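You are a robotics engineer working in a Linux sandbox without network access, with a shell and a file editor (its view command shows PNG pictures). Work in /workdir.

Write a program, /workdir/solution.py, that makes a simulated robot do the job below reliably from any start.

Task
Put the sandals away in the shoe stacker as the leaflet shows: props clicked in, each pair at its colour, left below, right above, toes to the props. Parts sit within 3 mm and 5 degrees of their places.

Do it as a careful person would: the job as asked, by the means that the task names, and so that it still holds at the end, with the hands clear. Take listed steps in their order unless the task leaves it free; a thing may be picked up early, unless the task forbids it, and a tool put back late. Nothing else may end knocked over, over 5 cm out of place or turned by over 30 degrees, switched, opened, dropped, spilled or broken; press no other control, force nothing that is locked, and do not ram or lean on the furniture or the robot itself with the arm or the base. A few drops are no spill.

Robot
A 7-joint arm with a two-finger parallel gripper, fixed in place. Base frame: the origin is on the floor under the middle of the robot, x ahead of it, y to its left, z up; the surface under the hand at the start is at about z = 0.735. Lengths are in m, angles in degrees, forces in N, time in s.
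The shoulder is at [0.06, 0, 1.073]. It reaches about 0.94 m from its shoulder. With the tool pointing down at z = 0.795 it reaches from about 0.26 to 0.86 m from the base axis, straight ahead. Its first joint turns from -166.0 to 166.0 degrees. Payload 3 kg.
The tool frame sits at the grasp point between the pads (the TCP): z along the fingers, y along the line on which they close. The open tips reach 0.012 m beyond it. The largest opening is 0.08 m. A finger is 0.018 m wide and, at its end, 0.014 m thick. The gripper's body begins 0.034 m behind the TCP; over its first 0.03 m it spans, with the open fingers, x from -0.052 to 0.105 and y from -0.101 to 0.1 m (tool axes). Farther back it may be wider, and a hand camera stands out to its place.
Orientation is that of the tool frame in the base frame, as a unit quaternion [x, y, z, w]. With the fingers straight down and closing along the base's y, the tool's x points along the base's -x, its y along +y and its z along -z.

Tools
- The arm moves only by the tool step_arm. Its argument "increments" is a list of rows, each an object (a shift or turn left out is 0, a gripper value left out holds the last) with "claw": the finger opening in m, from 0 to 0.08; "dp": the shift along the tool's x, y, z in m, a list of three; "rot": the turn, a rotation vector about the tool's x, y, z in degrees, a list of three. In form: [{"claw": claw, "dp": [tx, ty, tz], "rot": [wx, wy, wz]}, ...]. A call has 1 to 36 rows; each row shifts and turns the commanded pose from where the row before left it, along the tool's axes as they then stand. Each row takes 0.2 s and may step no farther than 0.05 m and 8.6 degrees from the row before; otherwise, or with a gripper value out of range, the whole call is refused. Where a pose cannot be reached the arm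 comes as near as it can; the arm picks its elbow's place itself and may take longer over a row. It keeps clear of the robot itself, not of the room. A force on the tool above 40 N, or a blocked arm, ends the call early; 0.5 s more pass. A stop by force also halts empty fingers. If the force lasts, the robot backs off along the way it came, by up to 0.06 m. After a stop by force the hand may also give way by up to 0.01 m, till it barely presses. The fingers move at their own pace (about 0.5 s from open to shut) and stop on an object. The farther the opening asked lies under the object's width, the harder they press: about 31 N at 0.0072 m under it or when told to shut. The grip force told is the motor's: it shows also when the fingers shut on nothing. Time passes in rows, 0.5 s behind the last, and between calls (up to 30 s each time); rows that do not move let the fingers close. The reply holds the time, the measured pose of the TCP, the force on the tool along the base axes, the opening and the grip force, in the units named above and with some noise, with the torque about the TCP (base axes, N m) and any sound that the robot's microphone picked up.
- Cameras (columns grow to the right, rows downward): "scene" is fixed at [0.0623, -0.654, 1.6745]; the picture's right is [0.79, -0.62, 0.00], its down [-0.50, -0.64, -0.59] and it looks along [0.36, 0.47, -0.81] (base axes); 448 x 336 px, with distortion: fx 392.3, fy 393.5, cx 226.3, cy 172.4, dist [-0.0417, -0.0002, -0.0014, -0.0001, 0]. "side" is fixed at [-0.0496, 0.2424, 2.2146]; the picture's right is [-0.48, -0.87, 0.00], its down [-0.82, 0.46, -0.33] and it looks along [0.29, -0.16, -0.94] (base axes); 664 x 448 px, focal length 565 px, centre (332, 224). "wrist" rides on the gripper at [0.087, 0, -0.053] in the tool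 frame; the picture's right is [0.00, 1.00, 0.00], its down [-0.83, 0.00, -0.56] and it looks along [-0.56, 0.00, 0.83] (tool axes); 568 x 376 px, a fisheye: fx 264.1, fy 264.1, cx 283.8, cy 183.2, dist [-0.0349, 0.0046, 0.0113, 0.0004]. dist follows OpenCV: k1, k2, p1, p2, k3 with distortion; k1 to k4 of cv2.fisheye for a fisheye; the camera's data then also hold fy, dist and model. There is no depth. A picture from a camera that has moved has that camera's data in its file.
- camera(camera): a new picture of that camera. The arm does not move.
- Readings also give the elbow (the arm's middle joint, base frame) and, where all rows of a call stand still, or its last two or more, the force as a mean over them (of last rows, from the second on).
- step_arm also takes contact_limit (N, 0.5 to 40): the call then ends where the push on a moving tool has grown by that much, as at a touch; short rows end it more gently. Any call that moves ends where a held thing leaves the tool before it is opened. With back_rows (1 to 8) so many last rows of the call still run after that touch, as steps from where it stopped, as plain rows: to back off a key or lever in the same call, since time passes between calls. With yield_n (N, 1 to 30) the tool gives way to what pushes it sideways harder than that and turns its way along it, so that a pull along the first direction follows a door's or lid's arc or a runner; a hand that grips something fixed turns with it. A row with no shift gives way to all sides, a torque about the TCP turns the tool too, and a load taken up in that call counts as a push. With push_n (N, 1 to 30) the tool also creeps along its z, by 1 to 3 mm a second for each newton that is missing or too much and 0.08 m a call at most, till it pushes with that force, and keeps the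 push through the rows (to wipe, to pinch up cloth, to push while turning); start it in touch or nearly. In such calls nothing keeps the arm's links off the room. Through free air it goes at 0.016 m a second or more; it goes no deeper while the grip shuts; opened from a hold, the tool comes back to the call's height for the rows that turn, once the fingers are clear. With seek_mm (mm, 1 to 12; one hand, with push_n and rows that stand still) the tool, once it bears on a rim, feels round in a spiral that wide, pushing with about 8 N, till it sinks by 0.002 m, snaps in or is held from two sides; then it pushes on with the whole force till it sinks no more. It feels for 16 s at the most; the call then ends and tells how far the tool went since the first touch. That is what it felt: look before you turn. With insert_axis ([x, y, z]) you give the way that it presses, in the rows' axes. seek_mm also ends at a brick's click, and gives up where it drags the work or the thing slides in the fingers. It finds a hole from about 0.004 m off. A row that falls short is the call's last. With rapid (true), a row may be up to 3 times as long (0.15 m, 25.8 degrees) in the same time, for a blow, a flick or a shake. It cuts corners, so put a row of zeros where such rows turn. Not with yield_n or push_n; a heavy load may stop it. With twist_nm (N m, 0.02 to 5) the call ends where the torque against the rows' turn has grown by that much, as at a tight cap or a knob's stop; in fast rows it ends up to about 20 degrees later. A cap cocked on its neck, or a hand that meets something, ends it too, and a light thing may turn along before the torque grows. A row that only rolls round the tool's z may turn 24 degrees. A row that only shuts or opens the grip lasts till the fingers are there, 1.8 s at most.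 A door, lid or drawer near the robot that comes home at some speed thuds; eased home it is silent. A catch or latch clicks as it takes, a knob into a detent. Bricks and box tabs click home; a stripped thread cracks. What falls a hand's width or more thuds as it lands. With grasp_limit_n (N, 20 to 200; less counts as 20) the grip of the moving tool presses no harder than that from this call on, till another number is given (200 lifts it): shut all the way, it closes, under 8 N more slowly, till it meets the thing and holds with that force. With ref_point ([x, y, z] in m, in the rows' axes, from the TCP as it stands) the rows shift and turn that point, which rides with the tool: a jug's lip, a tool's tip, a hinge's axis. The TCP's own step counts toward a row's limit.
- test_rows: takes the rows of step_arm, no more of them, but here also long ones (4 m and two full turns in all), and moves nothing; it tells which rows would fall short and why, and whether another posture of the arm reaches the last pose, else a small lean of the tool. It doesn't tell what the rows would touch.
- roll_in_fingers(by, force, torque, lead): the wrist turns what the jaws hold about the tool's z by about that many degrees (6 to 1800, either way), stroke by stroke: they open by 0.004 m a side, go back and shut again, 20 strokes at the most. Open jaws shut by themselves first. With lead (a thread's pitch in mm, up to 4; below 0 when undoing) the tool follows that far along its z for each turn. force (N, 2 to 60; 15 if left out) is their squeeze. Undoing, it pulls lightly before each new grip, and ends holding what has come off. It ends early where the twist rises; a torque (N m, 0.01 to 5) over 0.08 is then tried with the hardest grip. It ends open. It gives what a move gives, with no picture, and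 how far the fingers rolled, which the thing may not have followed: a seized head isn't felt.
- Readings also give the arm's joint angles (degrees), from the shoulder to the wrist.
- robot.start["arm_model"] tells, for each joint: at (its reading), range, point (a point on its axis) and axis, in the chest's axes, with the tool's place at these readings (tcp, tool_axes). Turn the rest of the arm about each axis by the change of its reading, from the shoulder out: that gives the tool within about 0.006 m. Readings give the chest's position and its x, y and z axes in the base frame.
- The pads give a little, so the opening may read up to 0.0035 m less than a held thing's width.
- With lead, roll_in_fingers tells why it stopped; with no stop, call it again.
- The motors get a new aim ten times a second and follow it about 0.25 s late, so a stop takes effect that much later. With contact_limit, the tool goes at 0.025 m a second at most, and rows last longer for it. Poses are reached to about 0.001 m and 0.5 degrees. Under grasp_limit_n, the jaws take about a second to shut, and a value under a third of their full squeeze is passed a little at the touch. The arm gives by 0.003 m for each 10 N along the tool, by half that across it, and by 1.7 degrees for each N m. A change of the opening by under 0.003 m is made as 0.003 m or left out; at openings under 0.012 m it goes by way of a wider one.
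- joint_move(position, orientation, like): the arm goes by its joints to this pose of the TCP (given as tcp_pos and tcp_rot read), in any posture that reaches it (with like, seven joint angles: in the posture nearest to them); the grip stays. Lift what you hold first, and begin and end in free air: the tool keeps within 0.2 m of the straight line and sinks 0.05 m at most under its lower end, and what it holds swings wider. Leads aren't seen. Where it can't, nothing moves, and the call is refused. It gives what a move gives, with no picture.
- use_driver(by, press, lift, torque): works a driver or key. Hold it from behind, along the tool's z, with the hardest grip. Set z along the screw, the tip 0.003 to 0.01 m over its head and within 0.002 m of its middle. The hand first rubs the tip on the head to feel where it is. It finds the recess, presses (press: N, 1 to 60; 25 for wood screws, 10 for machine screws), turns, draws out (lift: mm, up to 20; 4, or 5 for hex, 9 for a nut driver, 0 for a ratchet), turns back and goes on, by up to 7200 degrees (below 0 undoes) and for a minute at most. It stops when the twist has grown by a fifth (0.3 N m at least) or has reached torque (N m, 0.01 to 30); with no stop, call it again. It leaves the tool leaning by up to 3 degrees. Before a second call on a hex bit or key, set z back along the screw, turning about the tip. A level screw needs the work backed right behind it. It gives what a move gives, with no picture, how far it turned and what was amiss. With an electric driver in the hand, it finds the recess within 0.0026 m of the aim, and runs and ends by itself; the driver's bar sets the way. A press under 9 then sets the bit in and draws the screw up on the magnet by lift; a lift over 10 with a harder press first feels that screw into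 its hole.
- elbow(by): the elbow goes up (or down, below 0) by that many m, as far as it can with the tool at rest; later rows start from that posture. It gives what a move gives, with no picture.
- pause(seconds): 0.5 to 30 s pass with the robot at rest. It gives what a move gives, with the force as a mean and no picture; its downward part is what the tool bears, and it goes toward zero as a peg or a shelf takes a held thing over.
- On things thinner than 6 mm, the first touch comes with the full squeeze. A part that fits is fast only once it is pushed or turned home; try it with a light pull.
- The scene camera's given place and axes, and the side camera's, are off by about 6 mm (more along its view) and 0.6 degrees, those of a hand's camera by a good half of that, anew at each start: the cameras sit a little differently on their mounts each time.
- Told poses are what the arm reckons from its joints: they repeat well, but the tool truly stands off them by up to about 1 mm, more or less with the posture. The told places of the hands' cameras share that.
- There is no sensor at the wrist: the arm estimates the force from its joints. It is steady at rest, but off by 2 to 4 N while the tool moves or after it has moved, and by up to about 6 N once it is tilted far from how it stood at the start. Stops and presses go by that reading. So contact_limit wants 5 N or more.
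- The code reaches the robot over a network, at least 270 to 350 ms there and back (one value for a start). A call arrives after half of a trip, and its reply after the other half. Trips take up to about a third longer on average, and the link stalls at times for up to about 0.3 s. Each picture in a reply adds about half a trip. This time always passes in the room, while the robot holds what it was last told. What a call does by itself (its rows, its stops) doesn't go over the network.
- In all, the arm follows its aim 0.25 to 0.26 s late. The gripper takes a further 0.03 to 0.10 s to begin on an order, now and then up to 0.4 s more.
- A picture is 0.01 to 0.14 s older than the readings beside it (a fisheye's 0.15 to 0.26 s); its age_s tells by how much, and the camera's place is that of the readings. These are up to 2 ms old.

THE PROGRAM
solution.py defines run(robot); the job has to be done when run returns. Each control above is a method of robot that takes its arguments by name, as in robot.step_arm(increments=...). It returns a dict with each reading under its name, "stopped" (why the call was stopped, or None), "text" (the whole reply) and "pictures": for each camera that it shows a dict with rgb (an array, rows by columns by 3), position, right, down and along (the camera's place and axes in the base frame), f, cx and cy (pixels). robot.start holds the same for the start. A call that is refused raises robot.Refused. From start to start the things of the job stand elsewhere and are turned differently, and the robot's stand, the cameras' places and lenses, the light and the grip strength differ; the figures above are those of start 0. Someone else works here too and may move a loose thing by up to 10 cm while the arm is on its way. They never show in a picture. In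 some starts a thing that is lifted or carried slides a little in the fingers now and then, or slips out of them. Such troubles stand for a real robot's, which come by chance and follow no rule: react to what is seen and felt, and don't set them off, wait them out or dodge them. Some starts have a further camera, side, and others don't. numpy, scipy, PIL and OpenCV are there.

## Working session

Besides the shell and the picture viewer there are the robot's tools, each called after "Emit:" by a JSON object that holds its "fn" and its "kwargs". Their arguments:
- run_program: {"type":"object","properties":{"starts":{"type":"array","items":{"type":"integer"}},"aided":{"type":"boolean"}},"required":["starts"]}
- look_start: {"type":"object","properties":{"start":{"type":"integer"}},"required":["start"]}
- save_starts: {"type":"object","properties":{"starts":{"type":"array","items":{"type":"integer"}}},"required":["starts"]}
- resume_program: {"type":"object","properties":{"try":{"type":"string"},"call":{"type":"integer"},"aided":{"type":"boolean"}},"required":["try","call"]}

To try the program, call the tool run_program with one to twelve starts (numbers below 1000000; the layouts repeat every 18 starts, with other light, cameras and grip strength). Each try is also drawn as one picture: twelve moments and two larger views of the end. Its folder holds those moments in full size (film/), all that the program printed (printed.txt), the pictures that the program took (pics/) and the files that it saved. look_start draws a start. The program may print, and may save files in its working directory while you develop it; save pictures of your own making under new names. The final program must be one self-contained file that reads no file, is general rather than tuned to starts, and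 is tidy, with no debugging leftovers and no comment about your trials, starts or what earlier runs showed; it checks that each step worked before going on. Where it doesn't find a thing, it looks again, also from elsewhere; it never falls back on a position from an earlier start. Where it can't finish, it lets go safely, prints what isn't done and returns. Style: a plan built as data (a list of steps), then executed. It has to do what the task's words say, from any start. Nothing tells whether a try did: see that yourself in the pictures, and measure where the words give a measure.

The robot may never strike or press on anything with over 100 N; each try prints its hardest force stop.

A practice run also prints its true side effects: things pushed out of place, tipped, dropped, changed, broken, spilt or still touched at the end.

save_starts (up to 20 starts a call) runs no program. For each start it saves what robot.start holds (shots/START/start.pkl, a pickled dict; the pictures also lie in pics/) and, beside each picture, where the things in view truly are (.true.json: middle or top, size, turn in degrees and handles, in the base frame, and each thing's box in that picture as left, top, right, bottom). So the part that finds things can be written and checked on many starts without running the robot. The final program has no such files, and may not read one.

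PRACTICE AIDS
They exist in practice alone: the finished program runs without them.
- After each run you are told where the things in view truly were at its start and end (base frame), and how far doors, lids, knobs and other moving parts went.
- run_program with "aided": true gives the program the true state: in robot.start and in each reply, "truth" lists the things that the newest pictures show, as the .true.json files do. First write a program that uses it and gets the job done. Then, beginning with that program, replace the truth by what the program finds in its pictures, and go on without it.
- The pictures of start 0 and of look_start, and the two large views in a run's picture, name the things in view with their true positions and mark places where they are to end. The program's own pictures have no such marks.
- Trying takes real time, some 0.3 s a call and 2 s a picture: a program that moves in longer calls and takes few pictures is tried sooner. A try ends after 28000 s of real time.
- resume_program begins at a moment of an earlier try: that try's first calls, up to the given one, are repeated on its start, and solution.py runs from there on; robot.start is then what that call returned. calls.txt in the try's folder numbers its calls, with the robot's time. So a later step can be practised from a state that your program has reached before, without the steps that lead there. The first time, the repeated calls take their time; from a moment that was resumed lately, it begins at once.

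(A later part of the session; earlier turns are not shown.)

```bash
cd /workdir && sed -n 1250,1620p solution.py
```

```text
        return 3 * max(0, 5 - room) + twist

    def ways(self, part, at, grips, target=None, but=()):
        """The ways to take a part that lies at a pose, for a target if one is given; the least awkward first."""
        hopes = [Way(grip.cost + leaning_cost(at @ twin @ grip.pose), at @ twin, grip)
                 for grip in grips for twin in part.kind.twins]
        found = []
        for way in sorted(hopes, key=lambda way: way.strain):
            while found and found[0].strain <= way.strain:
                yield found.pop(0)
            strain = way.strain + self.strain(part, way.at, way.grip, way.grip.opening, *but)
            if target is not None and strain < np.inf:
                strain += self.strain(part, target, way.grip, way.grip.parting, *but)
            if strain < np.inf:
                found = sorted([*found, way._replace(strain=strain)], key=lambda way: way.strain)
        yield from found

    def spots(self, part, rest, near, shun=None):
        """Free spots on the board for a part in this attitude: the roomy before the tight, the near before the far."""
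        board, solids, others = self.scene.board, part.kind.shape.solids, self.scene.solids(part)
        places = sorted((board @ pose(x, y) for x in range(-140, 141, 20) for y in range(-400, 401, 25)),
                        key=lambda T: sum(norm(T[:3, 3] - N[:3, 3]) for N in near))
        roomy, tight = [], []
        for T in (place @ pose(yaw=yaw) @ rest for place in places for yaw in range(0, 360, 30)):
            if (abs(corners(inv(board) @ T @ solids)[:, :2]) < (172, 445)).all():
                room = min(gap(T @ solids, others), 60 if shun is None else gap(T @ solids, shun) - 35)
                if room > 6:
                    (roomy if room > 20 else tight).append(T)
        return roomy[::len(roomy) // 120 + 1] + tight[::len(tight) // 80 + 1]

    def stopover(self, part, target=None, shun=None):
        """A way to take a part, and a free spot from which it gets on towards the target; or None.

        A part that cannot be put down in any attitude in which it rests is put down as it lies, and left to settle.
        """
        kind, best, least = part.kind, None, np.inf
        righting, as_it_lies = [*grips_for(kind, kind.rests[0]), *kind.upenders], grounded(kind.shape, part.pose)
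        for rest in (*kind.rests, as_it_lies):
            upright = rest is kind.rests[0]
            ways = list(islice(self.ways(part, part.pose, righting if upright else grips_for(kind, rest)), 14))
            spots = self.spots(part, rest, [T for T in (part.pose, target) if T is not None], shun) if ways else []
            for (rank, spot), way in product(enumerate(spots), ways):
                strain = rank / 6 + way.strain
                if strain < least:
                    strain += max(self.strain(part, spot, way.grip._replace(pose=G), way.grip.parting)
                                  for G in way.grip.arc or [way.grip.pose])
                if strain < least and rest is not as_it_lies:
                    onward = self.ways(part, spot, kind.grips, target) if upright else self.ways(part, spot, righting)
                    strain += next((then.strain for then in onward), np.inf)
                if strain < least:
                    best, least = (way, spot), strain
            if best:
                return best
        return None

    def find_closely(self, part, hand):
        """Find a part's pose from behind a hand pose or, if in doubt, from above; see that its neighbours stay."""
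        views, above = [], pose(*part.pose[:2, 3], BAY_Z, heading(hand)) @ CLOSE_LOOKOUTS[1]
        for lookout in (hand @ STAND_OFF, above):
            views.append(self.look_from(lookout))
            T, share, count = self.scene.sight(part, part.pose, views, (6, 6, 2, 2, 2, 6))
            if merit(part.kind.shape, T, share, count, views) > (0.5 if views[1:] and slant(T) > 15 else 0.6):
                break
        else:
            part.lose()
            raise Trouble(f'the {part.kind.name} is not where it was')
        part.pose = T
        for other in self.scene.others(part):
            if not other.seated and gap(other.solids(), part.solids()) < 60 and self.scene.is_gone(other, views):
                raise Trouble(f'the {other.kind.name} has been moved')

    def approach(self, part, way):
        """Go up to a part; False if the grip no longer suits once the part is seen closely."""
        part.pose = way.at
        self.find_closely(part, way.at @ way.grip.pose)
        return self.strain(part, part.pose, way.grip, way.grip.opening) < np.inf

    def advance(self, goal, forces, slack):
        """Go slowly to a pose, with more force after a stop; False if the hand stays more than the slack above it."""
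        for force in forces:
            self.arm.feel(goal, force, step=3.5)
            if self.arm.hand[2, 3] - goal[2, 3] < slack:
                return True
        return False

    def pick(self, part, grip):
        arm, goal = self.arm, part.pose @ grip.pose
        self.grip = grip
        arm.set_fingers(grip.opening)
        self.travel(backed(goal, 40 if arm.linkage.polar(goal)[0] > 300 else 25))
        if not self.advance(goal, (8, 10), 4):
            raise Trouble(f'the fingers met something at the {part.kind.name}')
        if arm.stopped:
            arm.glide(backed(arm.hand, 1))
        arm.set_fingers(grip.closing)
        if not arm.has_something():
            raise Trouble(f'the fingers missed the {part.kind.name}')
        part.seated, arm.holding = None, True
        self.held, self.load = part, inv(arm.hand) @ part.pose

    def draw_in(self, goal):
        """Turn a part that could tumble off the table, and bring it away from the edge, before it is lifted far."""
        arm, board, things = self.arm, self.scene.board, self.scene.solids(self.held)
        start, body = raised(arm.hand, 12), self.body()
        if offset(board, start)[0] > -100:
            return
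        for turn, reach in product(arm.turns(goal)[0] * np.array((1, 0.6)), (40, 30, 20)):
            end = pose(yaw=turn) @ start
            end[:3, 3] = start[:3, 3] + reach * board[:3, 0]
            path = between(start, end, turn, 10)
            if (arm.linkage.twist(arm.linkage.solve(end)) < 2 and all(gap(T @ body, things) > 6 for T in path)
                    and arm.can_follow([start, *path])):
                return arm.follow([start, *path])

    def sight_load(self, views):
        """Find how the held part sits in the fingers, in which it may have slid or swung; False if unclear."""
        part, hand = self.held, self.arm.hand
        squash = self.arm.opening / self.grip.foam if self.grip.foam else 1
        shape = joined((facing(part.kind.shape, hand @ self.load), np.diag([1, squash, 1, 1]) @ self.load))
        doubt, others = (3, 1.5, 3, 1.5, 4, 2), self.scene.solids(part)
        fits = [fit(shape, hand, views, doubt, others, (8, 5, 3, 2, 2))]
        if fits[0][1] < 0.75:
            fits += [fit(shape, hand @ slide, views, doubt, others, (12, 8, 5, 3, 2, 2))
                     for slide in SLIDES if gap(slide @ shape.solids, PINCH) < 0]
        T, share, count = max(fits, key=lambda f: merit(shape, *f, views) + 0.12 * (f is fits[0]))
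        if share < 0.45 or count < 30:
            return False
        # Squashed foam looks turned although the pads hold it straight.
        self.load = nudge(offset(hand, T) * (1, 1, 1, 1, 1, not self.grip.foam)) @ self.load
        part.pose = hand @ self.load
        return True

    def line_up(self, place, lead, hover):
        """Bring the held part over a place on the base, by sight; returns the hand's pose for that place."""
        name, base, hovering = self.held.kind.name, self.scene.base, False
        while gap(base @ lead @ place @ self.held.kind.shape.solids, self.scene.solids(self.held)) < 12:
            lead = raised(lead, 10)
        goal = base @ place @ inv(self.load)
        self.travel(base @ lead @ place @ inv(self.load))
        for _ in range(6):
            views = [self.look()]
            seen, base = self.sight_load(views), self.scene.sight_base(views)
            slide = offset(self.grip.pose, inv(self.load))
            if not seen or norm(slide[:3]) > 14 or norm(slide[3:]) > 20:
                raise Trouble(f'the {name} has shifted too far in the fingers')
            if base is None:
                raise Trouble('the base is not where it was')
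            before, goal = goal, base @ place @ inv(self.load)
            if gap(raised(goal, 4) @ PALM, self.scene.solids(self.held)) < 0:
                raise Trouble(f'there is no room for the hand to put the {name} in')
            change = abs(offset(before, goal)).max()
            if hovering and change < 1:
                break
            if hovering and change >= 4:
                self.arm.glide(raised(self.arm.hand, 15))
            hovering = change < 4
            self.arm.glide(raised(goal, hover) if hovering else base @ lead @ place @ inv(self.load))
        self.arm.settle(raised(goal, hover))
        return goal

    def lower(self, goal):
        """Let the held part down until it bears; False if that is well above the goal."""
        return self.advance(raised(goal, -1.5), (6, 9), 4.5)

    def click_in(self, goal):
        """Push the held part into its socket until it snaps; False if it stays on the rim."""
        arm = self.arm
        arm.sounds = ''
        arm.feel(goal, 10, step=2)
        if 'snap' not in arm.sounds and arm.hand[2, 3] - goal[2, 3] > 6:
            arm.send([{}] * 8, push_n=25, seek_mm=3, insert_axis=(-UP @ (arm.hand @ TO_TOOL)[:3, :3]).tolist())
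        if 'snap' not in arm.sounds and arm.hand[2, 3] - goal[2, 3] > 8:
            return False
        for force in (25, 30):
            if 'snap' not in arm.sounds:
                arm.send([{}] * 10, push_n=force)
        self.held.clicked = arm.sounds.rfind('snap') > arm.sounds.rfind('pop')
        return True

    def release(self):
        self.held, self.arm.holding = None, False
        self.arm.set_fingers(self.grip.parting)

    def set_down(self, spot):
        """Put the held part on a spot of the board."""
        part, arc = self.held, [spot @ G for G in self.grip.arc]
        if arc:
            self.travel(arc[0])
            for T in arc[1:]:
                self.arm.feel(T, 15, step=5)
        else:
            self.travel(raised(spot @ inv(self.load), 45))
            if self.sight_load([self.look()]):
                with suppress(OutOfReach):
                    self.travel(raised(spot @ inv(self.load), 15))
            self.advance(raised(spot @ inv(self.load), -20), (7, 9), 28)
        part.pose = spot
        self.release()
        self.find_closely(part, self.arm.hand)

    def let_go(self):
        """After trouble: put down what is still held, and draw the open hand up."""
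        arm, part = self.arm, self.held
        with suppress(Trouble, self.robot.Refused):
            if part and arm.has_something():
                self.grip = grip = self.grip._replace(pose=inv(self.load), arc=())
                spots = (spot for rest in part.kind.rests for spot in self.spots(part, rest, [arm.hand]))
                spot = next((spot for spot in spots if self.strain(part, spot, grip, grip.parting) < 8), None)
                if spot is not None:
                    self.set_down(spot)
        if self.held:
            arm.holding, part.pose = False, arm.hand @ self.load
            if arm.has_something():
                arm.feel(at_height(arm.hand, TABLE_Z), 8)
            self.release()
            part.lose()
        if self.grip and arm.opening < self.grip.parting - 3:
            arm.set_fingers(self.grip.parting)
        arm.send(arm.rows(between(arm.hand, at_height(arm.hand, max(arm.hand[2, 3], BAY_Z + 150)), step=15)))


# ----------------------------------------------------------------------------------------- job

# Where the parts go, in the frame of their bay.
SOCKET, FLOOR, RAMP = pose(101), pose(), pose(2.9, 0, 44.3, pitch=12.8)
TREAD = RAMP @ pose(-18.7, 0, 9)

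# hover: the height over its place at which the part is lined up. lead: the side from which it comes.
# clicks: whether it is pushed home. leeway: by how many degrees it may look askew; a deck that looks more so
# rests on the wall of its cradle.
Step = namedtuple('Step', 'part bay place hover lead clicks leeway', defaults=[pose(z=45), False, 3])
PLAN = [*(Step('prop', colour, SOCKET, 19, lead=pose(-65, 0, 32), clicks=True) for colour in COLOURS),
        *(Step(f'left {colour} sandal', colour, FLOOR, 10) for colour in COLOURS),
        *(Step('deck', colour, RAMP, 14, leeway=1.4) for colour in COLOURS),
        *(Step(f'right {colour} sandal', colour, TREAD, 10) for colour in COLOURS)]
MOST_MISHAPS, MOST_TRIES = 30, 20


class Job(Handler):
    """Carries out the plan, always at the first step that does not hold yet."""

    def to_do(self):
        return [step for step in PLAN if not any(part.seated is step for part in self.scene.parts)]

    def place(self, step):
        return pose(y=self.scene.bays[step.bay]) @ step.place

    def misfit(self, part, step, at):
        """How far off the step's place a pose in the base's frame is: (distance, angle)."""
        return min((misfit(self.place(step) @ twin, at) for twin in part.kind.twins), key=lambda miss: miss[1])

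    def blocker(self, part, at, *but):
        """The uppermost other part that lies on a part, or in its way to another pose, if any."""
        over = self.scene.over(at @ part.kind.shape.solids, part, *but, depth=5.0 if at is part.pose else 1.5)
        return max(over, key=lambda other: other.solids()[:, 2, 3].min(), default=None)

    def obstacle(self, part, at, grips, *but):
        """A neighbour that keeps the hand from a part at this pose, if possible a loose one."""
        gaps = {other: gap(other.solids(), at @ part.kind.shape.solids) for other in self.scene.others(part, *but)}
        barred = not any(self.ways(part, at, grips))
        near = [other for other in gaps if gaps[other] < 60 and not other.clicked and (barred or not other.seated)]
        near.sort(key=lambda other: (bool(other.seated), gaps[other]))
        for count, other in enumerate(near, 1):
            if any(self.ways(part, at, grips, but=near[:count])):
                return other
        raise Stuck(f'the hand cannot get at the {part.kind.name}')

    def put_aside(self, part, target=None, shun=None, waiting=()):
        """Move a part to a free spot of the board, after whatever lies on it or keeps the hand from it."""
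        for _ in range(6):
            other = self.blocker(part, part.pose, *waiting)
            found = None if other else self.stopover(part, target, shun)
            if not found:
                other = other or self.obstacle(part, part.pose, all_grips(part.kind), *waiting)
                self.put_aside(other, shun=part.solids(), waiting=(*waiting, part))
            elif self.approach(part, found[0]):
                self.pick(part, found[0].grip)
                return self.set_down(found[1])
        raise Trouble(f'the {part.kind.name} cannot be taken where it lies')

    def inspect(self, part, step, hand):
        """Look at a part that should be in its place, and count it as seated if it is."""
        scene = self.scene
        part.pose = scene.base @ self.place(step)
        part.seated = step if part.clicked else None
        views = [self.look_from(hand @ STAND_OFF)]
        base = scene.sight_base(views)
        if base is None:
            raise Trouble('the base is not where it was')
        T, share, count = scene.sight(part, base @ self.place(step), views, (4, 4, 1.5, 2, 2, 4))
        if merit(part.kind.shape, T, share, count, views) < 0.55:
            part.lose()
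            raise Trouble(f'the {step.part} is not to be seen in its place')
        if not part.clicked:
            distance, angle = self.misfit(part, step, inv(base) @ T)
            part.pose = scene.base @ inv(base) @ T
            part.seated = step if distance < 1.9 and angle < step.leeway and not step.clicks else None

    def put_in(self, step):
        if step.part == 'prop':
            self.draw_in(self.scene.base @ self.place(step) @ inv(self.load))
        for _ in range(3):
            goal = self.line_up(self.place(step) @ nudge(-self.held.drift), step.lead, step.hover)
            if self.click_in(goal) if step.clicks else self.lower(goal):
                return
        raise Trouble(f'the {step.part} does not go into its place')

    def attempt(self, step):
        """Do the step or, if something has to be done first, that."""
        scene = self.scene
        target = scene.base @ self.place(step)
        parts = [part for part in scene.others() if part.kind.name == step.part and not part.seated]
        if not parts:
            raise Stuck(f'no {step.part} is to be seen')
        part = min(parts, key=lambda part: norm(part.pose[:3, 3] - target[:3, 3]))
        shun = np.concatenate([target @ part.kind.shape.solids, part.solids()])
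        other = self.blocker(part, target) or self.blocker(part, part.pose)
        if other:
            return self.put_aside(other, shun=shun)
        distance, angle = self.misfit(part, step, inv(scene.base) @ part.pose)
        if distance < 4 and angle < 6 and not step.clicks:
            linkage = self.arm.linkage
            hands = [part.pose @ grip.pose for grip in part.kind.grips[:2]]
            self.inspect(part, step, min(hands, key=lambda T: linkage.twist(linkage.solve(T @ STAND_OFF))))
            if part.seated:
                return
        way = next(self.ways(part, part.pose, part.kind.grips, target), None)
        if way is None and any(self.ways(part, target, part.kind.grips)):
            return self.put_aside(part, target)
        if way is None:
            return self.put_aside(self.obstacle(part, target, part.kind.grips), shun=shun)
        if not self.approach(part, way):
            return
        distance, angle = self.misfit(part, step, inv(scene.base) @ part.pose)
        self.pick(part, way.grip)
        if step.clicks and distance < 8 and angle < 10:
            self.click_in(self.arm.hand)
            part.clicked = part.clicked or distance < 2
        else:
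            self.put_in(step)
        self.release()
        self.inspect(part, step, self.arm.hand)
        miss = offset(scene.base @ self.place(step), part.pose)
        if not part.seated and not step.clicks and norm(miss) < 6:
            part.drift = np.clip(part.drift + miss * (0.6, 0.6, 0, 0, 0, 0.6), -2.5, 2.5)

    def work(self):
        """Go on until a survey finds every step done, or until trying again is of no use."""
        tries, mishaps, sure = [0] * len(PLAN), 0, False
        while mishaps < MOST_MISHAPS and max(tries) <= MOST_TRIES:
            try:
                if not sure:
                    self.survey()
                    if not self.to_do():
                        return
                step = self.to_do()[0]
                tries[[s is step for s in PLAN].index(True)] += 1
                self.attempt(step)
                sure = bool(self.to_do())
            except (Trouble, self.robot.Refused) as trouble:
                print(f'Looking again: {trouble}')
                mishaps, sure = mishaps + (6 if isinstance(trouble, Stuck) else 1), False
                self.let_go()


def run(robot):
    job = Job(robot)
    job.work()
    for step in job.to_do():
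        print(f'Not done: the {step.part} in the {step.bay} bay')
```

```bash
cd /workdir && cp solution.py final_032.py && md5sum solution.py && cat ev.py && head -c 600 r029.txt
```

```text
9c102422a7e3c6d41644d486396fe3dd  solution.py
"""ev.py FILE: rows 'start  x y z yaw (x13: redL deck redR yelL deck yelR bluL deck bluR prop prop prop base)' in mm"""
import sys,numpy as np
W=[(0,100,777,0),(.9,100,811,90),(-21.5,100,825,0),(0,0,777,0),(.9,0,811,90),(-21.5,0,825,0),(0,-100,777,0),(.9,-100,811,90),(-21.5,-100,825,0),(100.7,100,795,90),(100.7,0,795,90),(100.7,-100,795,90)]
allE=[]
for row in open(sys.argv[1]):
    v=np.array(row.replace(';',' ').split(),float); s=int(v[0]); P=v[1:].reshape(13,4); b=P[12]
    ys=P[9:12,:2].mean(0)-b[:2]; h=np.radians(b[3]+90); d=P[9,:2]-P[11,:2]; h2=np.arctan2(-d[0],d[1])
    if abs(np.degrees(h2-h))<0.75: h=(h+h2)/2
    R=np.array([[np.cos(h),-np.sin(h)],[np.sin(h),np.cos(h)]]); E=[]
    for p,w in zip(P,W):
        e=(p[:2]-b[:2])@R-w[:2]; a=(p[3]+w[3]-np.degrees(h)+90)%180-90 if w[0]>90 else (p[3]+w[3]-np.degrees(h)+180)%360-180
        E.append([*e,p[2]-w[2],a])
    E=np.array(E); allE.append(E); n=np.linalg.norm(E[:,:3],axis=1); k=n.argmax()
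    print(s,'worst %.1f mm (part %d %s), %.1f deg'%(n.max(),k,E[k,:3].round(1),abs(E[:,3]).max()))
A=np.array(allE)
for name,ix in (('lower',[0,3,6]),('deck',[1,4,7]),('upper',[2,5,8]),('prop',[9,10,11])): X=A[:,ix].reshape(-1,4); print(name,X.mean(0).round(2),X.std(0).round(2))
240 546 191 777 0; 547 192 811 -90; 524 192 825 0; 546 92 777 1; 547 93 811 -90; 525 91 825 1; 546 -7 777 0; 548 -7 811 -90; 525 -8 825 1; 647 193 795 -90; 647 93 795 -90; 647 -7 795 90; 547 92 763 -90
241 546 193 777 -1; 547 193 811 -90; 524 193 825 0; 547 93 777 0; 548 94 811 -90; 525 94 825 0; 547 -6 777 0; 548 -7 811 -90; 526 -7 825 -1; 647 194 795 -90; 648 94 795 -90; 648 -6 795 90; 548 94 763 -90
242 392 593 777 45; 392 594 811 -45; 377 579 825 46; 463 522 777 45; 464 524 811 -45; 447 506 825 45; 533 453 777 46; 534 453 811 -45; 519 437 825 45; 463 665 795 -45; 534 594 795 135; 605 524 7
```

Emit:
{"fn": "run_program", "kwargs": {"starts": [260,261,262,263,264,265,266,267,268,269,270,271], "aided": false}}

```text
start 260: the program ran to its end; ended at 699 s after 356 calls; force stops 0; side effects: none; picture: runs/032_start260/film.png
truly, at the start (base frame, m): red beach sandal middle [0.762, 0.316, 0.763], turned 139.0 degrees; stacker deck middle [0.31, 0.675, 0.753], turned -45.0 degrees; red beach sandal middle [0.175, 0.741, 0.763], turned -42.0 degrees; yellow beach sandal middle [0.056, 0.663, 0.763], turned 108.0 degrees; stacker deck middle [0.308, 0.424, 0.753], turned -135.0 degrees; yellow beach sandal middle [0.617, 0.126, 0.763], turned -44.0 degrees; blue beach sandal middle [0.256, 0.821, 0.763], turned -43.0 degrees; stacker deck middle [0.616, 0.37, 0.753], turned -45.0 degrees; blue beach sandal middle [0.703, 0.221, 0.763], turned 117.0 degrees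; deck prop middle [0.186, 0.545, 0.78], turned 45.0 degrees; deck prop middle [0.431, 0.3, 0.78], turned 45.0 degrees; deck prop middle [0.484, 0.247, 0.78], turned 45.0 degrees; grey work board middle [0.428, 0.487, 0.739], turned -45.0 degrees; stacker base middle [0.463, 0.523, 0.763], turned -45.0 degrees
truly, at the end (base frame, m): red beach sandal middle [0.396, 0.593, 0.777], turned 44.0 degrees; stacker deck middle [0.396, 0.593, 0.811], turned -46.0 degrees; red beach sandal middle [0.38, 0.578, 0.825], turned 44.0 degrees; yellow beach sandal middle [0.465, 0.522, 0.777], turned 45.0 degrees; stacker deck middle [0.466, 0.522, 0.811], turned -46.0 degrees; yellow beach sandal middle [0.449, 0.505, 0.825], turned 44.0 degrees; blue beach sandal middle [0.535, 0.45, 0.777], turned 44.0 degrees; stacker deck middle [0.536, 0.451, 0.811], turned -46.0 degrees; blue beach sandal middle [0.52, 0.435, 0.825], turned 45.0 degrees; deck prop middle [0.468, 0.663, 0.795], turned -46.0 degrees; deck prop middle [0.537, 0.592, 0.795], turned 134.0 degrees; deck prop middle [0.607, 0.52, 0.795], turned -46.0 degrees; stacker base middle [0.466, 0.522, 0.763], turned -46.0 degrees; grey work board middle [0.428, 0.487, 0.739], turned -45.0 degrees
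Looking again: the left red sandal is not where it was

start 261: the program ran to its end; ended at 579 s after 315 calls; force stops 0; side effects: none; picture: runs/032_start261/film.png
truly, at the start (base frame, m): red beach sandal middle [0.685, 0.253, 0.763], turned 136.0 degrees; stacker deck middle [0.24, 0.605, 0.753], turned -45.0 degrees; red beach sandal middle [0.104, 0.67, 0.763], turned -42.0 degrees; yellow beach sandal middle [-0.008, 0.627, 0.763], turned 114.0 degrees; stacker deck middle [0.219, 0.366, 0.753], turned 44.0 degrees; yellow beach sandal middle [0.569, 0.088, 0.763], turned -49.0 degrees; blue beach sandal middle [0.185, 0.751, 0.763], turned -43.0 degrees; stacker deck middle [0.545, 0.299, 0.753], turned -45.0 degrees; blue beach sandal middle [0.619, 0.188, 0.763], turned 137.0 degrees; deck prop middle [0.115, 0.474, 0.78], turned 45.0 degrees; deck prop middle [0.361, 0.229, 0.78], turned 45.0 degrees; deck prop middle [0.414, 0.176, 0.78], turned 45.0 degrees; stacker base middle [0.392, 0.452, 0.763], turned -45.0 degrees; grey work board middle [0.357, 0.416, 0.739], turned -45.0 degrees; stacker leaflet middle [0.527, 0.685, 0.868], turned -47.0 degrees
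truly, at the end (base frame, m): red beach sandal middle [0.318, 0.523, 0.777], turned 44.0 degrees; stacker deck middle [0.319, 0.524, 0.811], turned -45.0 degrees; red beach sandal middle [0.304, 0.508, 0.825], turned 46.0 degrees; yellow beach sandal middle [0.39, 0.452, 0.777], turned 45.0 degrees; stacker deck middle [0.39, 0.454, 0.811], turned -45.0 degrees; yellow beach sandal middle [0.374, 0.437, 0.825], turned 46.0 degrees; blue beach sandal middle [0.462, 0.382, 0.777], turned 46.0 degrees; stacker deck middle [0.462, 0.383, 0.811], turned -45.0 degrees; blue beach sandal middle [0.447, 0.368, 0.825], turned 45.0 degrees; deck prop middle [0.39, 0.595, 0.795], turned -45.0 degrees; deck prop middle [0.461, 0.525, 0.795], turned 135.0 degrees; deck prop middle [0.532, 0.454, 0.795], turned 135.0 degrees; stacker base middle [0.391, 0.454, 0.763], turned -45.0 degrees; grey work board middle [0.357, 0.417, 0.739], turned -45.0 degrees

start 262: the program ran to its end; ended at 640 s after 315 calls; force stops 0; side effects: none; picture: runs/032_start262/film.png
truly, at the start (base frame, m): red beach sandal middle [0.666, 0.248, 0.763], turned 130.0 degrees; stacker deck middle [0.204, 0.64, 0.753], turned -45.0 degrees; red beach sandal middle [0.069, 0.705, 0.763], turned -42.0 degrees; yellow beach sandal middle [-0.013, 0.623, 0.763], turned -47.0 degrees; stacker deck middle [0.202, 0.388, 0.753], turned -135.0 degrees; yellow beach sandal middle [0.559, 0.098, 0.763], turned -41.0 degrees; blue beach sandal middle [0.222, 0.845, 0.759], turned -23.0 degrees; stacker deck middle [0.51, 0.334, 0.753], turned -45.0 degrees; blue beach sandal middle [0.575, 0.199, 0.763], turned 136.0 degrees; deck prop middle [0.08, 0.51, 0.78], turned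 45.0 degrees; deck prop middle [0.325, 0.264, 0.78], turned 45.0 degrees; deck prop middle [0.378, 0.211, 0.78], turned 45.0 degrees; grey work board middle [0.322, 0.452, 0.739], turned -45.0 degrees; stacker base middle [0.357, 0.487, 0.763], turned -45.0 degrees
truly, at the end (base frame, m): red beach sandal middle [0.284, 0.56, 0.777], turned 46.0 degrees; stacker deck middle [0.285, 0.559, 0.811], turned -45.0 degrees; red beach sandal middle [0.269, 0.544, 0.825], turned 46.0 degrees; yellow beach sandal middle [0.355, 0.488, 0.777], turned 45.0 degrees; stacker deck middle [0.355, 0.489, 0.811], turned -45.0 degrees; yellow beach sandal middle [0.339, 0.473, 0.825], turned 46.0 degrees; blue beach sandal middle [0.426, 0.419, 0.777], turned 46.0 degrees; stacker deck middle [0.426, 0.42, 0.811], turned -45.0 degrees; blue beach sandal middle [0.412, 0.404, 0.825], turned 45.0 degrees; deck prop middle [0.355, 0.631, 0.795], turned -45.0 degrees; deck prop middle [0.426, 0.56, 0.795], turned 135.0 degrees; deck prop middle [0.497, 0.49, 0.795], turned -45.0 degrees; stacker base middle [0.356, 0.489, 0.763], turned -45.0 degrees; grey work board middle [0.322, 0.452, 0.739], turned -45.0 degrees; stacker leaflet middle [0.598, 0.612, 0.868], turned -41.0 degrees

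start 263: the program ran to its end; ended at 674 s after 352 calls; force stops 1, the hardest at 40 N; side effects: none; picture: runs/032_start263/film.png
truly, at the start (base frame, m): red beach sandal middle [0.645, -0.394, 0.763], turned -175.0 degrees; stacker deck middle [0.547, 0.258, 0.753], turned -90.0 degrees; red beach sandal middle [0.497, 0.4, 0.763], turned -87.0 degrees; yellow beach sandal middle [0.366, 0.429, 0.763], turned -48.0 degrees; stacker deck middle [0.367, 0.082, 0.753], turned -180.0 degrees; yellow beach sandal middle [0.362, -0.326, 0.763], turned 89.0 degrees; blue beach sandal middle [0.736, 0.38, 0.759], turned 155.0 degrees; stacker deck middle [0.547, -0.174, 0.753], turned -90.0 degrees; blue beach sandal middle [0.497, -0.316, 0.763], turned 91.0 degrees; deck prop middle [0.367, 0.254, 0.78], turned 0.0 degrees; deck prop middle [0.367, -0.093, 0.78], turned 0.0 degrees; deck prop middle [0.367, -0.168, 0.78], turned 0.0 degrees; stacker base middle [0.547, 0.042, 0.763], turned -90.0 degrees; grey work board middle [0.497, 0.042, 0.739], turned -90.0 degrees
truly, at the end (base frame, m): red beach sandal middle [0.546, 0.14, 0.777], turned -1.0 degrees; stacker deck middle [0.548, 0.141, 0.811], turned -90.0 degrees; red beach sandal middle [0.526, 0.141, 0.825], turned 1.0 degrees; yellow beach sandal middle [0.546, 0.04, 0.777], turned -1.0 degrees; stacker deck middle [0.547, 0.041, 0.811], turned -91.0 degrees; yellow beach sandal middle [0.525, 0.039, 0.825], turned 0.0 degrees; blue beach sandal middle [0.546, -0.06, 0.777], turned -1.0 degrees; stacker deck middle [0.546, -0.06, 0.811], turned -90.0 degrees; blue beach sandal middle [0.524, -0.06, 0.825], turned -1.0 degrees; deck prop middle [0.648, 0.139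, 0.795], turned -91.0 degrees; deck prop middle [0.647, 0.039, 0.795], turned 89.0 degrees; deck prop middle [0.646, -0.061, 0.795], turned -91.0 degrees; stacker base middle [0.547, 0.04, 0.763], turned -90.0 degrees; grey work board middle [0.497, 0.042, 0.739], turned -90.0 degrees
Looking again: it slipped out of the fingers

start 264: the program ran to its end; ended at 581 s after 310 calls; force stops 0; side effects: none; picture: runs/032_start264/film.png
truly, at the start (base frame, m): red beach sandal middle [0.723, 0.338, 0.763], turned -167.0 degrees; stacker deck middle [0.24, 0.675, 0.753], turned -45.0 degrees; red beach sandal middle [0.104, 0.741, 0.763], turned -42.0 degrees; yellow beach sandal middle [0.022, 0.659, 0.763], turned -47.0 degrees; stacker deck middle [0.237, 0.424, 0.753], turned -135.0 degrees; yellow beach sandal middle [0.529, 0.153, 0.763], turned 133.0 degrees; blue beach sandal middle [0.185, 0.821, 0.763], turned -43.0 degrees; stacker deck middle [0.545, 0.37, 0.753], turned -45.0 degrees; blue beach sandal middle [0.61, 0.234, 0.763], turned 136.0 degrees; deck prop middle [0.115, 0.545, 0.78], turned 45.0 degrees; deck prop middle [0.361, 0.3, 0.78], turned 45.0 degrees; deck prop middle [0.414, 0.247, 0.78], turned 45.0 degrees
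truly, at the end (base frame, m): red beach sandal middle [0.321, 0.593, 0.777], turned 44.0 degrees; stacker deck middle [0.322, 0.594, 0.811], turned -45.0 degrees; red beach sandal middle [0.306, 0.579, 0.825], turned 46.0 degrees; yellow beach sandal middle [0.392, 0.523, 0.777], turned 45.0 degrees; stacker deck middle [0.392, 0.523, 0.811], turned -45.0 degrees; yellow beach sandal middle [0.376, 0.506, 0.825], turned 45.0 degrees; blue beach sandal middle [0.463, 0.452, 0.777], turned 44.0 degrees; stacker deck middle [0.463, 0.452, 0.811], turned -45.0 degrees; blue beach sandal middle [0.448, 0.437, 0.825], turned 45.0 degrees; deck prop middle [0.393, 0.664, 0.795], turned -45.0 degrees; deck prop middle [0.464, 0.594, 0.795], turned -45.0 degrees; deck prop middle [0.534, 0.523, 0.795], turned 135.0 degrees; stacker base middle [0.393, 0.523, 0.763], turned -45.0 degrees; grey work board middle [0.357, 0.487, 0.739], turned -45.0 degrees

start 265: the program ran to its end; ended at 710 s after 406 calls; force stops 0; side effects: none; picture: runs/032_start265/film.png
truly, at the start (base frame, m): red beach sandal middle [0.692, 0.287, 0.763], turned 10.0 degrees; stacker deck middle [0.24, 0.605, 0.753], turned -45.0 degrees; red beach sandal middle [0.104, 0.67, 0.763], turned -42.0 degrees; yellow beach sandal middle [-0.003, 0.615, 0.763], turned 134.0 degrees; stacker deck middle [0.237, 0.353, 0.753], turned -135.0 degrees; yellow beach sandal middle [0.529, 0.082, 0.763], turned 133.0 degrees; blue beach sandal middle [0.185, 0.751, 0.763], turned -43.0 degrees; stacker deck middle [0.545, 0.299, 0.753], turned -45.0 degrees; blue beach sandal middle [0.61, 0.163, 0.763], turned 136.0 degrees; deck prop middle [0.115, 0.474, 0.78], turned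 45.0 degrees; deck prop middle [0.361, 0.229, 0.78], turned 45.0 degrees; deck prop middle [0.414, 0.176, 0.78], turned 45.0 degrees; grey work board middle [0.357, 0.416, 0.739], turned -45.0 degrees; stacker base middle [0.392, 0.452, 0.763], turned -45.0 degrees; stacker leaflet middle [0.539, 0.685, 0.868], turned -40.0 degrees
truly, at the end (base frame, m): red beach sandal middle [0.324, 0.521, 0.777], turned 44.0 degrees; stacker deck middle [0.324, 0.523, 0.811], turned -45.0 degrees; red beach sandal middle [0.308, 0.508, 0.825], turned 45.0 degrees; yellow beach sandal middle [0.394, 0.45, 0.777], turned 45.0 degrees; stacker deck middle [0.394, 0.452, 0.811], turned -45.0 degrees; yellow beach sandal middle [0.378, 0.434, 0.825], turned 44.0 degrees; blue beach sandal middle [0.464, 0.379, 0.777], turned 45.0 degrees; stacker deck middle [0.464, 0.38, 0.811], turned -45.0 degrees; blue beach sandal middle [0.449, 0.364, 0.825], turned 45.0 degrees; deck prop middle [0.396, 0.593, 0.795], turned -45.0 degrees; deck prop middle [0.536, 0.45, 0.795], turned 134.0 degrees; deck prop middle [0.466, 0.521, 0.795], turned 135.0 degrees; stacker base middle [0.395, 0.451, 0.763], turned -45.0 degrees; grey work board middle [0.357, 0.417, 0.739], turned -45.0 degrees
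Looking again: it slipped out of the fingers

start 266: the program ran to its end; ended at 621 s after 336 calls; force stops 0; side effects: none; picture: runs/032_start266/film.png
truly, at the start (base frame, m): red beach sandal middle [0.692, 0.316, 0.763], turned 139.0 degrees; stacker deck middle [0.24, 0.675, 0.753], turned -45.0 degrees; red beach sandal middle [0.104, 0.741, 0.763], turned -42.0 degrees; yellow beach sandal middle [0.054, 0.635, 0.763], turned 137.0 degrees; stacker deck middle [0.237, 0.424, 0.753], turned -135.0 degrees; yellow beach sandal middle [0.529, 0.153, 0.763], turned 133.0 degrees; blue beach sandal middle [0.256, 0.812, 0.763], turned -136.0 degrees; stacker deck middle [0.545, 0.37, 0.753], turned -45.0 degrees; blue beach sandal middle [0.61, 0.234, 0.763], turned 136.0 degrees; deck prop middle [0.115, 0.545, 0.78], turned 45.0 degrees; deck prop middle [0.361, 0.3, 0.78], turned 45.0 degrees; deck prop middle [0.414, 0.247, 0.78], turned 45.0 degrees
truly, at the end (base frame, m): red beach sandal middle [0.324, 0.591, 0.777], turned 45.0 degrees; stacker deck middle [0.325, 0.591, 0.811], turned -46.0 degrees; red beach sandal middle [0.308, 0.576, 0.825], turned 45.0 degrees; yellow beach sandal middle [0.393, 0.52, 0.777], turned 45.0 degrees; stacker deck middle [0.395, 0.52, 0.811], turned -46.0 degrees; yellow beach sandal middle [0.378, 0.504, 0.825], turned 45.0 degrees; blue beach sandal middle [0.464, 0.449, 0.777], turned 44.0 degrees; stacker deck middle [0.464, 0.45, 0.811], turned -46.0 degrees; blue beach sandal middle [0.45, 0.435, 0.826], turned 44.0 degrees; deck prop middle [0.396, 0.662, 0.794], turned -46.0 degrees; deck prop middle [0.466, 0.591, 0.795], turned 134.0 degrees; deck prop middle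 [0.536, 0.519, 0.795], turned -46.0 degrees; stacker base middle [0.395, 0.521, 0.763], turned -46.0 degrees; grey work board middle [0.357, 0.487, 0.739], turned -45.0 degrees

start 267: the program ran to its end; ended at 616 s after 321 calls; force stops 0; side effects: none; picture: runs/032_start267/film.png
truly, at the start (base frame, m): red beach sandal middle [0.712, -0.266, 0.763], turned 94.0 degrees; stacker deck middle [0.647, 0.308, 0.753], turned -90.0 degrees; red beach sandal middle [0.603, 0.438, 0.763], turned 122.0 degrees; yellow beach sandal middle [0.482, 0.45, 0.763], turned -92.0 degrees; stacker deck middle [0.467, 0.132, 0.753], turned 180.0 degrees; yellow beach sandal middle [0.482, -0.266, 0.763], turned 88.0 degrees; blue beach sandal middle [0.808, 0.436, 0.76], turned -45.0 degrees; stacker deck middle [0.647, -0.124, 0.753], turned -90.0 degrees; blue beach sandal middle [0.561, -0.339, 0.763], turned -92.0 degrees; deck prop middle [0.467, 0.304, 0.78], turned 0.0 degrees; deck prop middle [0.467, -0.043, 0.78], turned 0.0 degrees; deck prop middle [0.467, -0.118, 0.78], turned 0.0 degrees
truly, at the end (base frame, m): red beach sandal middle [0.646, 0.192, 0.777], turned -1.0 degrees; stacker deck middle [0.648, 0.192, 0.811], turned -90.0 degrees; red beach sandal middle [0.624, 0.191, 0.825], turned 0.0 degrees; yellow beach sandal middle [0.647, 0.092, 0.777], turned 0.0 degrees; stacker deck middle [0.647, 0.092, 0.811], turned -90.0 degrees; yellow beach sandal middle [0.624, 0.092, 0.825], turned 0.0 degrees; blue beach sandal middle [0.646, -0.008, 0.777], turned 0.0 degrees; stacker deck middle [0.647, -0.008, 0.811], turned -90.0 degrees; blue beach sandal middle [0.626, -0.008, 0.825], turned 1.0 degrees; deck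 prop middle [0.748, 0.192, 0.795], turned -90.0 degrees; deck prop middle [0.747, 0.092, 0.795], turned 90.0 degrees; deck prop middle [0.747, -0.008, 0.795], turned 90.0 degrees; stacker base middle [0.647, 0.092, 0.763], turned -90.0 degrees; grey work board middle [0.597, 0.092, 0.739], turned -90.0 degrees

start 268: the program ran to its end; ended at 637 s after 354 calls; force stops 0; side effects: none; picture: runs/032_start268/film.png
truly, at the start (base frame, m): red beach sandal middle [0.793, 0.084, 0.763], turned 92.0 degrees; stacker deck middle [0.275, 0.499, 0.753], turned -45.0 degrees; red beach sandal middle [0.163, 0.589, 0.763], turned 147.0 degrees; yellow beach sandal middle [0.024, 0.557, 0.763], turned -40.0 degrees; stacker deck middle [0.272, 0.247, 0.753], turned -135.0 degrees; yellow beach sandal middle [0.564, -0.024, 0.763], turned 133.0 degrees; blue beach sandal middle [0.268, 0.675, 0.763], turned -77.0 degrees; stacker deck middle [0.581, 0.193, 0.753], turned -45.0 degrees; blue beach sandal middle [0.645, 0.057, 0.763], turned 136.0 degrees; deck prop middle [0.151, 0.368, 0.78], turned 45.0 degrees; deck prop middle [0.396, 0.123, 0.78], turned 45.0 degrees; deck prop middle [0.449, 0.07, 0.78], turned 45.0 degrees; grey work board middle [0.392, 0.31, 0.739], turned -45.0 degrees; stacker base middle [0.428, 0.346, 0.763], turned -45.0 degrees
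truly, at the end (base frame, m): red beach sandal middle [0.358, 0.415, 0.777], turned 43.0 degrees; stacker deck middle [0.358, 0.416, 0.811], turned -45.0 degrees; red beach sandal middle [0.343, 0.399, 0.825], turned 44.0 degrees; yellow beach sandal middle [0.428, 0.343, 0.777], turned 45.0 degrees; stacker deck middle [0.429, 0.345, 0.811], turned -45.0 degrees; yellow beach sandal middle [0.412, 0.329, 0.825], turned 44.0 degrees; blue beach sandal middle [0.501, 0.273, 0.777], turned 43.0 degrees; stacker deck middle [0.499, 0.274, 0.811], turned -45.0 degrees; blue beach sandal middle [0.484, 0.257, 0.825], turned 43.0 degrees; deck prop middle [0.43, 0.486, 0.795], turned -46.0 degrees; deck prop middle [0.5, 0.415, 0.795], turned -46.0 degrees; deck prop middle [0.571, 0.343, 0.795], turned -46.0 degrees; stacker base middle [0.429, 0.344, 0.763], turned -45.0 degrees; grey work board middle [0.393, 0.31, 0.739], turned -45.0 degrees
Looking again: the fingers met something at the deck

start 269: the program ran to its end; ended at 639 s after 347 calls; force stops 0; side effects: none; picture: runs/032_start269/film.png
truly, at the start (base frame, m): red beach sandal middle [0.78, 0.165, 0.763], turned 123.0 degrees; stacker deck middle [0.275, 0.569, 0.753], turned -45.0 degrees; red beach sandal middle [0.151, 0.647, 0.763], turned -97.0 degrees; yellow beach sandal middle [0.012, 0.57, 0.763], turned -23.0 degrees; stacker deck middle [0.272, 0.317, 0.753], turned -135.0 degrees; yellow beach sandal middle [0.564, 0.024, 0.763], turned 168.0 degrees; blue beach sandal middle [0.299, 0.773, 0.76], turned -168.0 degrees; stacker deck middle [0.581, 0.264, 0.753], turned -45.0 degrees; blue beach sandal middle [0.645, 0.128, 0.763], turned 136.0 degrees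; deck prop middle [0.151, 0.439, 0.78], turned 45.0 degrees; deck prop middle [0.396, 0.194, 0.78], turned 45.0 degrees; deck prop middle [0.449, 0.141, 0.78], turned 45.0 degrees; grey work board middle [0.392, 0.381, 0.739], turned -45.0 degrees; stacker base middle [0.428, 0.416, 0.763], turned -45.0 degrees
truly, at the end (base frame, m): red beach sandal middle [0.356, 0.487, 0.777], turned 45.0 degrees; stacker deck middle [0.358, 0.487, 0.811], turned -46.0 degrees; red beach sandal middle [0.344, 0.471, 0.825], turned 45.0 degrees; yellow beach sandal middle [0.428, 0.416, 0.777], turned 45.0 degrees; stacker deck middle [0.428, 0.416, 0.811], turned -45.0 degrees; yellow beach sandal middle [0.412, 0.4, 0.825], turned 45.0 degrees; blue beach sandal middle [0.498, 0.345, 0.777], turned 45.0 degrees; stacker deck middle [0.498, 0.345, 0.811], turned -45.0 degrees; blue beach sandal middle [0.483, 0.33, 0.825], turned 45.0 degrees; deck prop middle [0.428, 0.558, 0.795], turned -46.0 degrees; deck prop middle [0.499, 0.487, 0.795], turned 135.0 degrees; deck prop middle [0.57, 0.416, 0.795], turned 135.0 degrees; stacker base middle [0.428, 0.416, 0.763], turned -45.0 degrees; grey work board middle [0.393, 0.381, 0.739], turned -45.0 degrees

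start 270: the program ran to its end; ended at 565 s after 308 calls; force stops 0; side effects: none; picture: runs/032_start270/film.png
truly, at the start (base frame, m): red beach sandal middle [0.586, -0.439, 0.763], turned -51.0 degrees; stacker deck middle [0.497, 0.208, 0.753], turned -90.0 degrees; red beach sandal middle [0.489, 0.331, 0.763], turned -87.0 degrees; yellow beach sandal middle [0.334, 0.402, 0.763], turned -98.0 degrees; stacker deck middle [0.317, 0.032, 0.753], turned -180.0 degrees; yellow beach sandal middle [0.32, -0.418, 0.763], turned 118.0 degrees; blue beach sandal middle [0.628, 0.304, 0.763], turned -178.0 degrees; stacker deck middle [0.497, -0.224, 0.753], turned -90.0 degrees; blue beach sandal middle [0.447, -0.366, 0.763], turned 91.0 degrees; deck prop middle [0.317, 0.204, 0.78], turned 0.0 degrees; deck prop middle [0.317, -0.143, 0.78], turned 0.0 degrees; deck prop middle [0.317, -0.218, 0.78], turned 0.0 degrees; stacker base middle [0.497, -0.008, 0.763], turned -90.0 degrees; grey work board middle [0.447, -0.008, 0.739], turned -90.0 degrees
truly, at the end (base frame, m): red beach sandal middle [0.495, 0.091, 0.777], turned -1.0 degrees; stacker deck middle [0.497, 0.092, 0.811], turned -90.0 degrees; red beach sandal middle [0.475, 0.093, 0.825], turned 0.0 degrees; yellow beach sandal middle [0.496, -0.008, 0.777], turned -1.0 degrees; stacker deck middle [0.497, -0.008, 0.811], turned -90.0 degrees; yellow beach sandal middle [0.473, -0.007, 0.825], turned 1.0 degrees; blue beach sandal middle [0.496, -0.108, 0.777], turned -1.0 degrees; stacker deck middle [0.497, -0.107, 0.811], turned -90.0 degrees; blue beach sandal middle [0.474, -0.108, 0.825], turned 0.0 degrees; deck prop middle [0.597, 0.092, 0.795],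 turned -90.0 degrees; deck prop middle [0.597, -0.008, 0.795], turned 90.0 degrees; deck prop middle [0.597, -0.108, 0.795], turned -90.0 degrees; stacker base middle [0.497, -0.008, 0.763], turned -90.0 degrees; grey work board middle [0.447, -0.008, 0.739], turned -90.0 degrees

start 271: the program ran to its end; ended at 560 s after 304 calls; force stops 0; side effects: none; picture: runs/032_start271/film.png
truly, at the start (base frame, m): red beach sandal middle [0.715, 0.174, 0.763], turned -51.0 degrees; stacker deck middle [0.204, 0.569, 0.753], turned -45.0 degrees; red beach sandal middle [0.025, 0.684, 0.763], turned 120.0 degrees; yellow beach sandal middle [-0.013, 0.553, 0.763], turned -47.0 degrees; stacker deck middle [0.202, 0.317, 0.753], turned -135.0 degrees; yellow beach sandal middle [0.493, 0.046, 0.763], turned 133.0 degrees; blue beach sandal middle [0.22, 0.709, 0.763], turned -126.0 degrees; stacker deck middle [0.51, 0.264, 0.753], turned -45.0 degrees; blue beach sandal middle [0.575, 0.128, 0.763], turned 136.0 degrees; deck prop middle [0.08, 0.439, 0.78], turned 45.0 degrees; deck prop middle [0.325, 0.194, 0.78], turned 45.0 degrees; deck prop middle [0.378, 0.141, 0.78], turned 45.0 degrees
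truly, at the end (base frame, m): red beach sandal middle [0.284, 0.487, 0.777], turned 43.0 degrees; stacker deck middle [0.284, 0.489, 0.811], turned -45.0 degrees; red beach sandal middle [0.269, 0.473, 0.825], turned 45.0 degrees; yellow beach sandal middle [0.355, 0.418, 0.777], turned 45.0 degrees; stacker deck middle [0.355, 0.419, 0.811], turned -45.0 degrees; yellow beach sandal middle [0.339, 0.402, 0.825], turned 46.0 degrees; blue beach sandal middle [0.426, 0.347, 0.777], turned 44.0 degrees; stacker deck middle [0.426, 0.349, 0.811], turned -45.0 degrees; blue beach sandal middle [0.411, 0.333, 0.825], turned 47.0 degrees; deck prop middle [0.354, 0.56, 0.795], turned -45.0 degrees; deck prop middle [0.426, 0.49, 0.795], turned 136.0 degrees; deck prop middle [0.497, 0.419, 0.795], turned 135.0 degrees; stacker base middle [0.355, 0.418, 0.763], turned -45.0 degrees; grey work board middle [0.322, 0.381, 0.739], turned -45.0 degrees
```

```bash
cd /workdir && cat > r032.txt <<'E'
260 396 593 777 44; 396 593 811 -46; 380 578 825 44; 465 522 777 45; 466 522 811 -46; 449 505 825 44; 535 450 777 44; 536 451 811 -46; 520 435 825 45; 468 663 795 -46; 537 592 795 134; 607 520 795 -46; 466 522 763 -46
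261 318 523 777 44; 319 524 811 -45; 304 508 825 46; 390 452 777 45; 390 454 811 -45; 374 437 825 46; 462 382 777 46; 462 383 811 -45; 447 368 825 45; 390 595 795 -45; 461 525 795 135; 532 454 795 135; 391 454 763 -45
262 284 560 777 46; 285 559 811 -45; 269 544 825 46; 355 488 777 45; 355 489 811 -45; 339 473 825 46; 426 419 777 46; 426 420 811 -45; 412 404 825 45; 355 631 795 -45; 426 560 795 135; 497 490 795 -45; 356 489 763 -45
263 546 140 777 -1; 548 141 811 -90; 526 141 825 1; 546 40 777 -1; 547 41 811 -91; 525 39 825 0; 546 -60 777 -1; 546 -60 811 -90; 524 -60 825 -1; 648 139 795 -91; 647 39 795 89; 646 -61 795 -91; 547 40 763 -90
264 321 593 777 44; 322 594 811 -45; 306 579 825 46; 392 523 777 45; 392 523 811 -45; 376 506 825 45; 463 452 777 44; 463 452 811 -45; 448 437 825 45; 393 664 795 -45; 464 594 795 -45; 534 523 795 135; 393 523 763 -45
265 324 521 777 44; 324 523 811 -45; 308 508 825 45; 394 450 777 45; 394 452 811 -45; 378 434 825 44; 464 379 777 45; 464 380 811 -45; 449 364 825 45; 396 593 795 -45; 466 521 795 135; 536 450 795 134; 395 451 763 -45
266 324 591 777 45; 325 591 811 -46; 308 576 825 45; 393 520 777 45; 395 520 811 -46; 378 504 825 45; 464 449 777 44; 464 450 811 -46; 450 435 826 44; 396 662 794 -46; 466 591 795 134; 536 519 795 -46; 395 521 763 -46
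267 646 192 777 -1; 648 192 811 -90; 624 191 825 0; 647 92 777 0; 647 92 811 -90; 624 92 825 0; 646 -8 777 0; 647 -8 811 -90; 626 -8 825 1; 748 192 795 -90; 747 92 795 90; 747 -8 795 90; 647 92 763 -90
268 358 415 777 43; 358 416 811 -45; 343 399 825 44; 428 343 777 45; 429 345 811 -45; 412 329 825 44; 501 273 777 43; 499 274 811 -45; 484 257 825 43; 430 486 795 -46; 500 415 795 -46; 571 343 795 -46; 429 344 763 -45
269 356 487 777 45; 358 487 811 -46; 344 471 825 45; 428 416 777 45; 428 416 811 -45; 412 400 825 45; 498 345 777 45; 498 345 811 -45; 483 330 825 45; 428 558 795 -46; 499 487 795 135; 570 416 795 135; 428 416 763 -45
270 495 91 777 -1; 497 92 811 -90; 475 93 825 0; 496 -8 777 -1; 497 -8 811 -90; 473 -7 825 1; 496 -108 777 -1; 497 -107 811 -90; 474 -108 825 0; 597 92 795 -90; 597 -8 795 90; 597 -108 795 -90; 497 -8 763 -90
271 284 487 777 43; 284 489 811 -45; 269 473 825 45; 355 418 777 45; 355 419 811 -45; 339 402 825 46; 426 347 777 44; 426 349 811 -45; 411 333 825 47; 354 560 795 -45; 426 490 795 136; 497 419 795 135; 355 418 763 -45
E
python3 ev.py r032.txt; for s in 263 268 265 260; do echo == $s; cat runs/032_start$s/printed.txt; done; grep -n -i -E "stop|thud|slip|left the" runs/032_start263/calls.txt | head -40
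```

```text
260 worst 2.6 mm (part 5 [-2.5 -0.4  0. ]), 0.9 deg
261 worst 2.7 mm (part 0 [-2.7  0.4  0. ]), 1.1 deg
262 worst 2.0 mm (part 5 [-1.8  0.7  0. ]), 0.9 deg
263 worst 1.5 mm (part 0 [-1.5 -0.   0. ]), 1.3 deg
264 worst 2.5 mm (part 5 [-2.5 -0.   0. ]), 1.0 deg
265 worst 2.5 mm (part 5 [-2.5 -0.1  0. ]), 0.7 deg
266 worst 2.6 mm (part 5 [-2.5 -0.3  0. ]), 0.8 deg
267 worst 2.0 mm (part 2 [-1.7 -1.1  0. ]), 1.1 deg
268 worst 1.8 mm (part 5 [-1.1  1.3  0. ]), 1.8 deg
269 worst 2.0 mm (part 2 [ 1.  -1.7  0. ]), 1.0 deg
270 worst 2.7 mm (part 5 [-2.5  1.   0. ]), 1.0 deg
271 worst 1.5 mm (part 0 [-1.1 -1.   0. ]), 2.2 deg
lower [-0.96  0.05  0.   -0.31] [0.72 0.56 0.   0.8 ]
deck [-0.97  0.42  0.   -0.04] [0.61 0.61 0.   0.26]
upper [-0.94  0.09  0.03  0.24] [1.07 0.66 0.16 0.71]
prop [-0.68  0.16 -0.03 -0.17] [0.47 0.4  0.16 0.37]
== 263
Looking again: it slipped out of the fingers
== 268
Looking again: the fingers met something at the deck
== 265
Looking again: it slipped out of the fingers
== 260
Looking again: the left red sandal is not where it was
```

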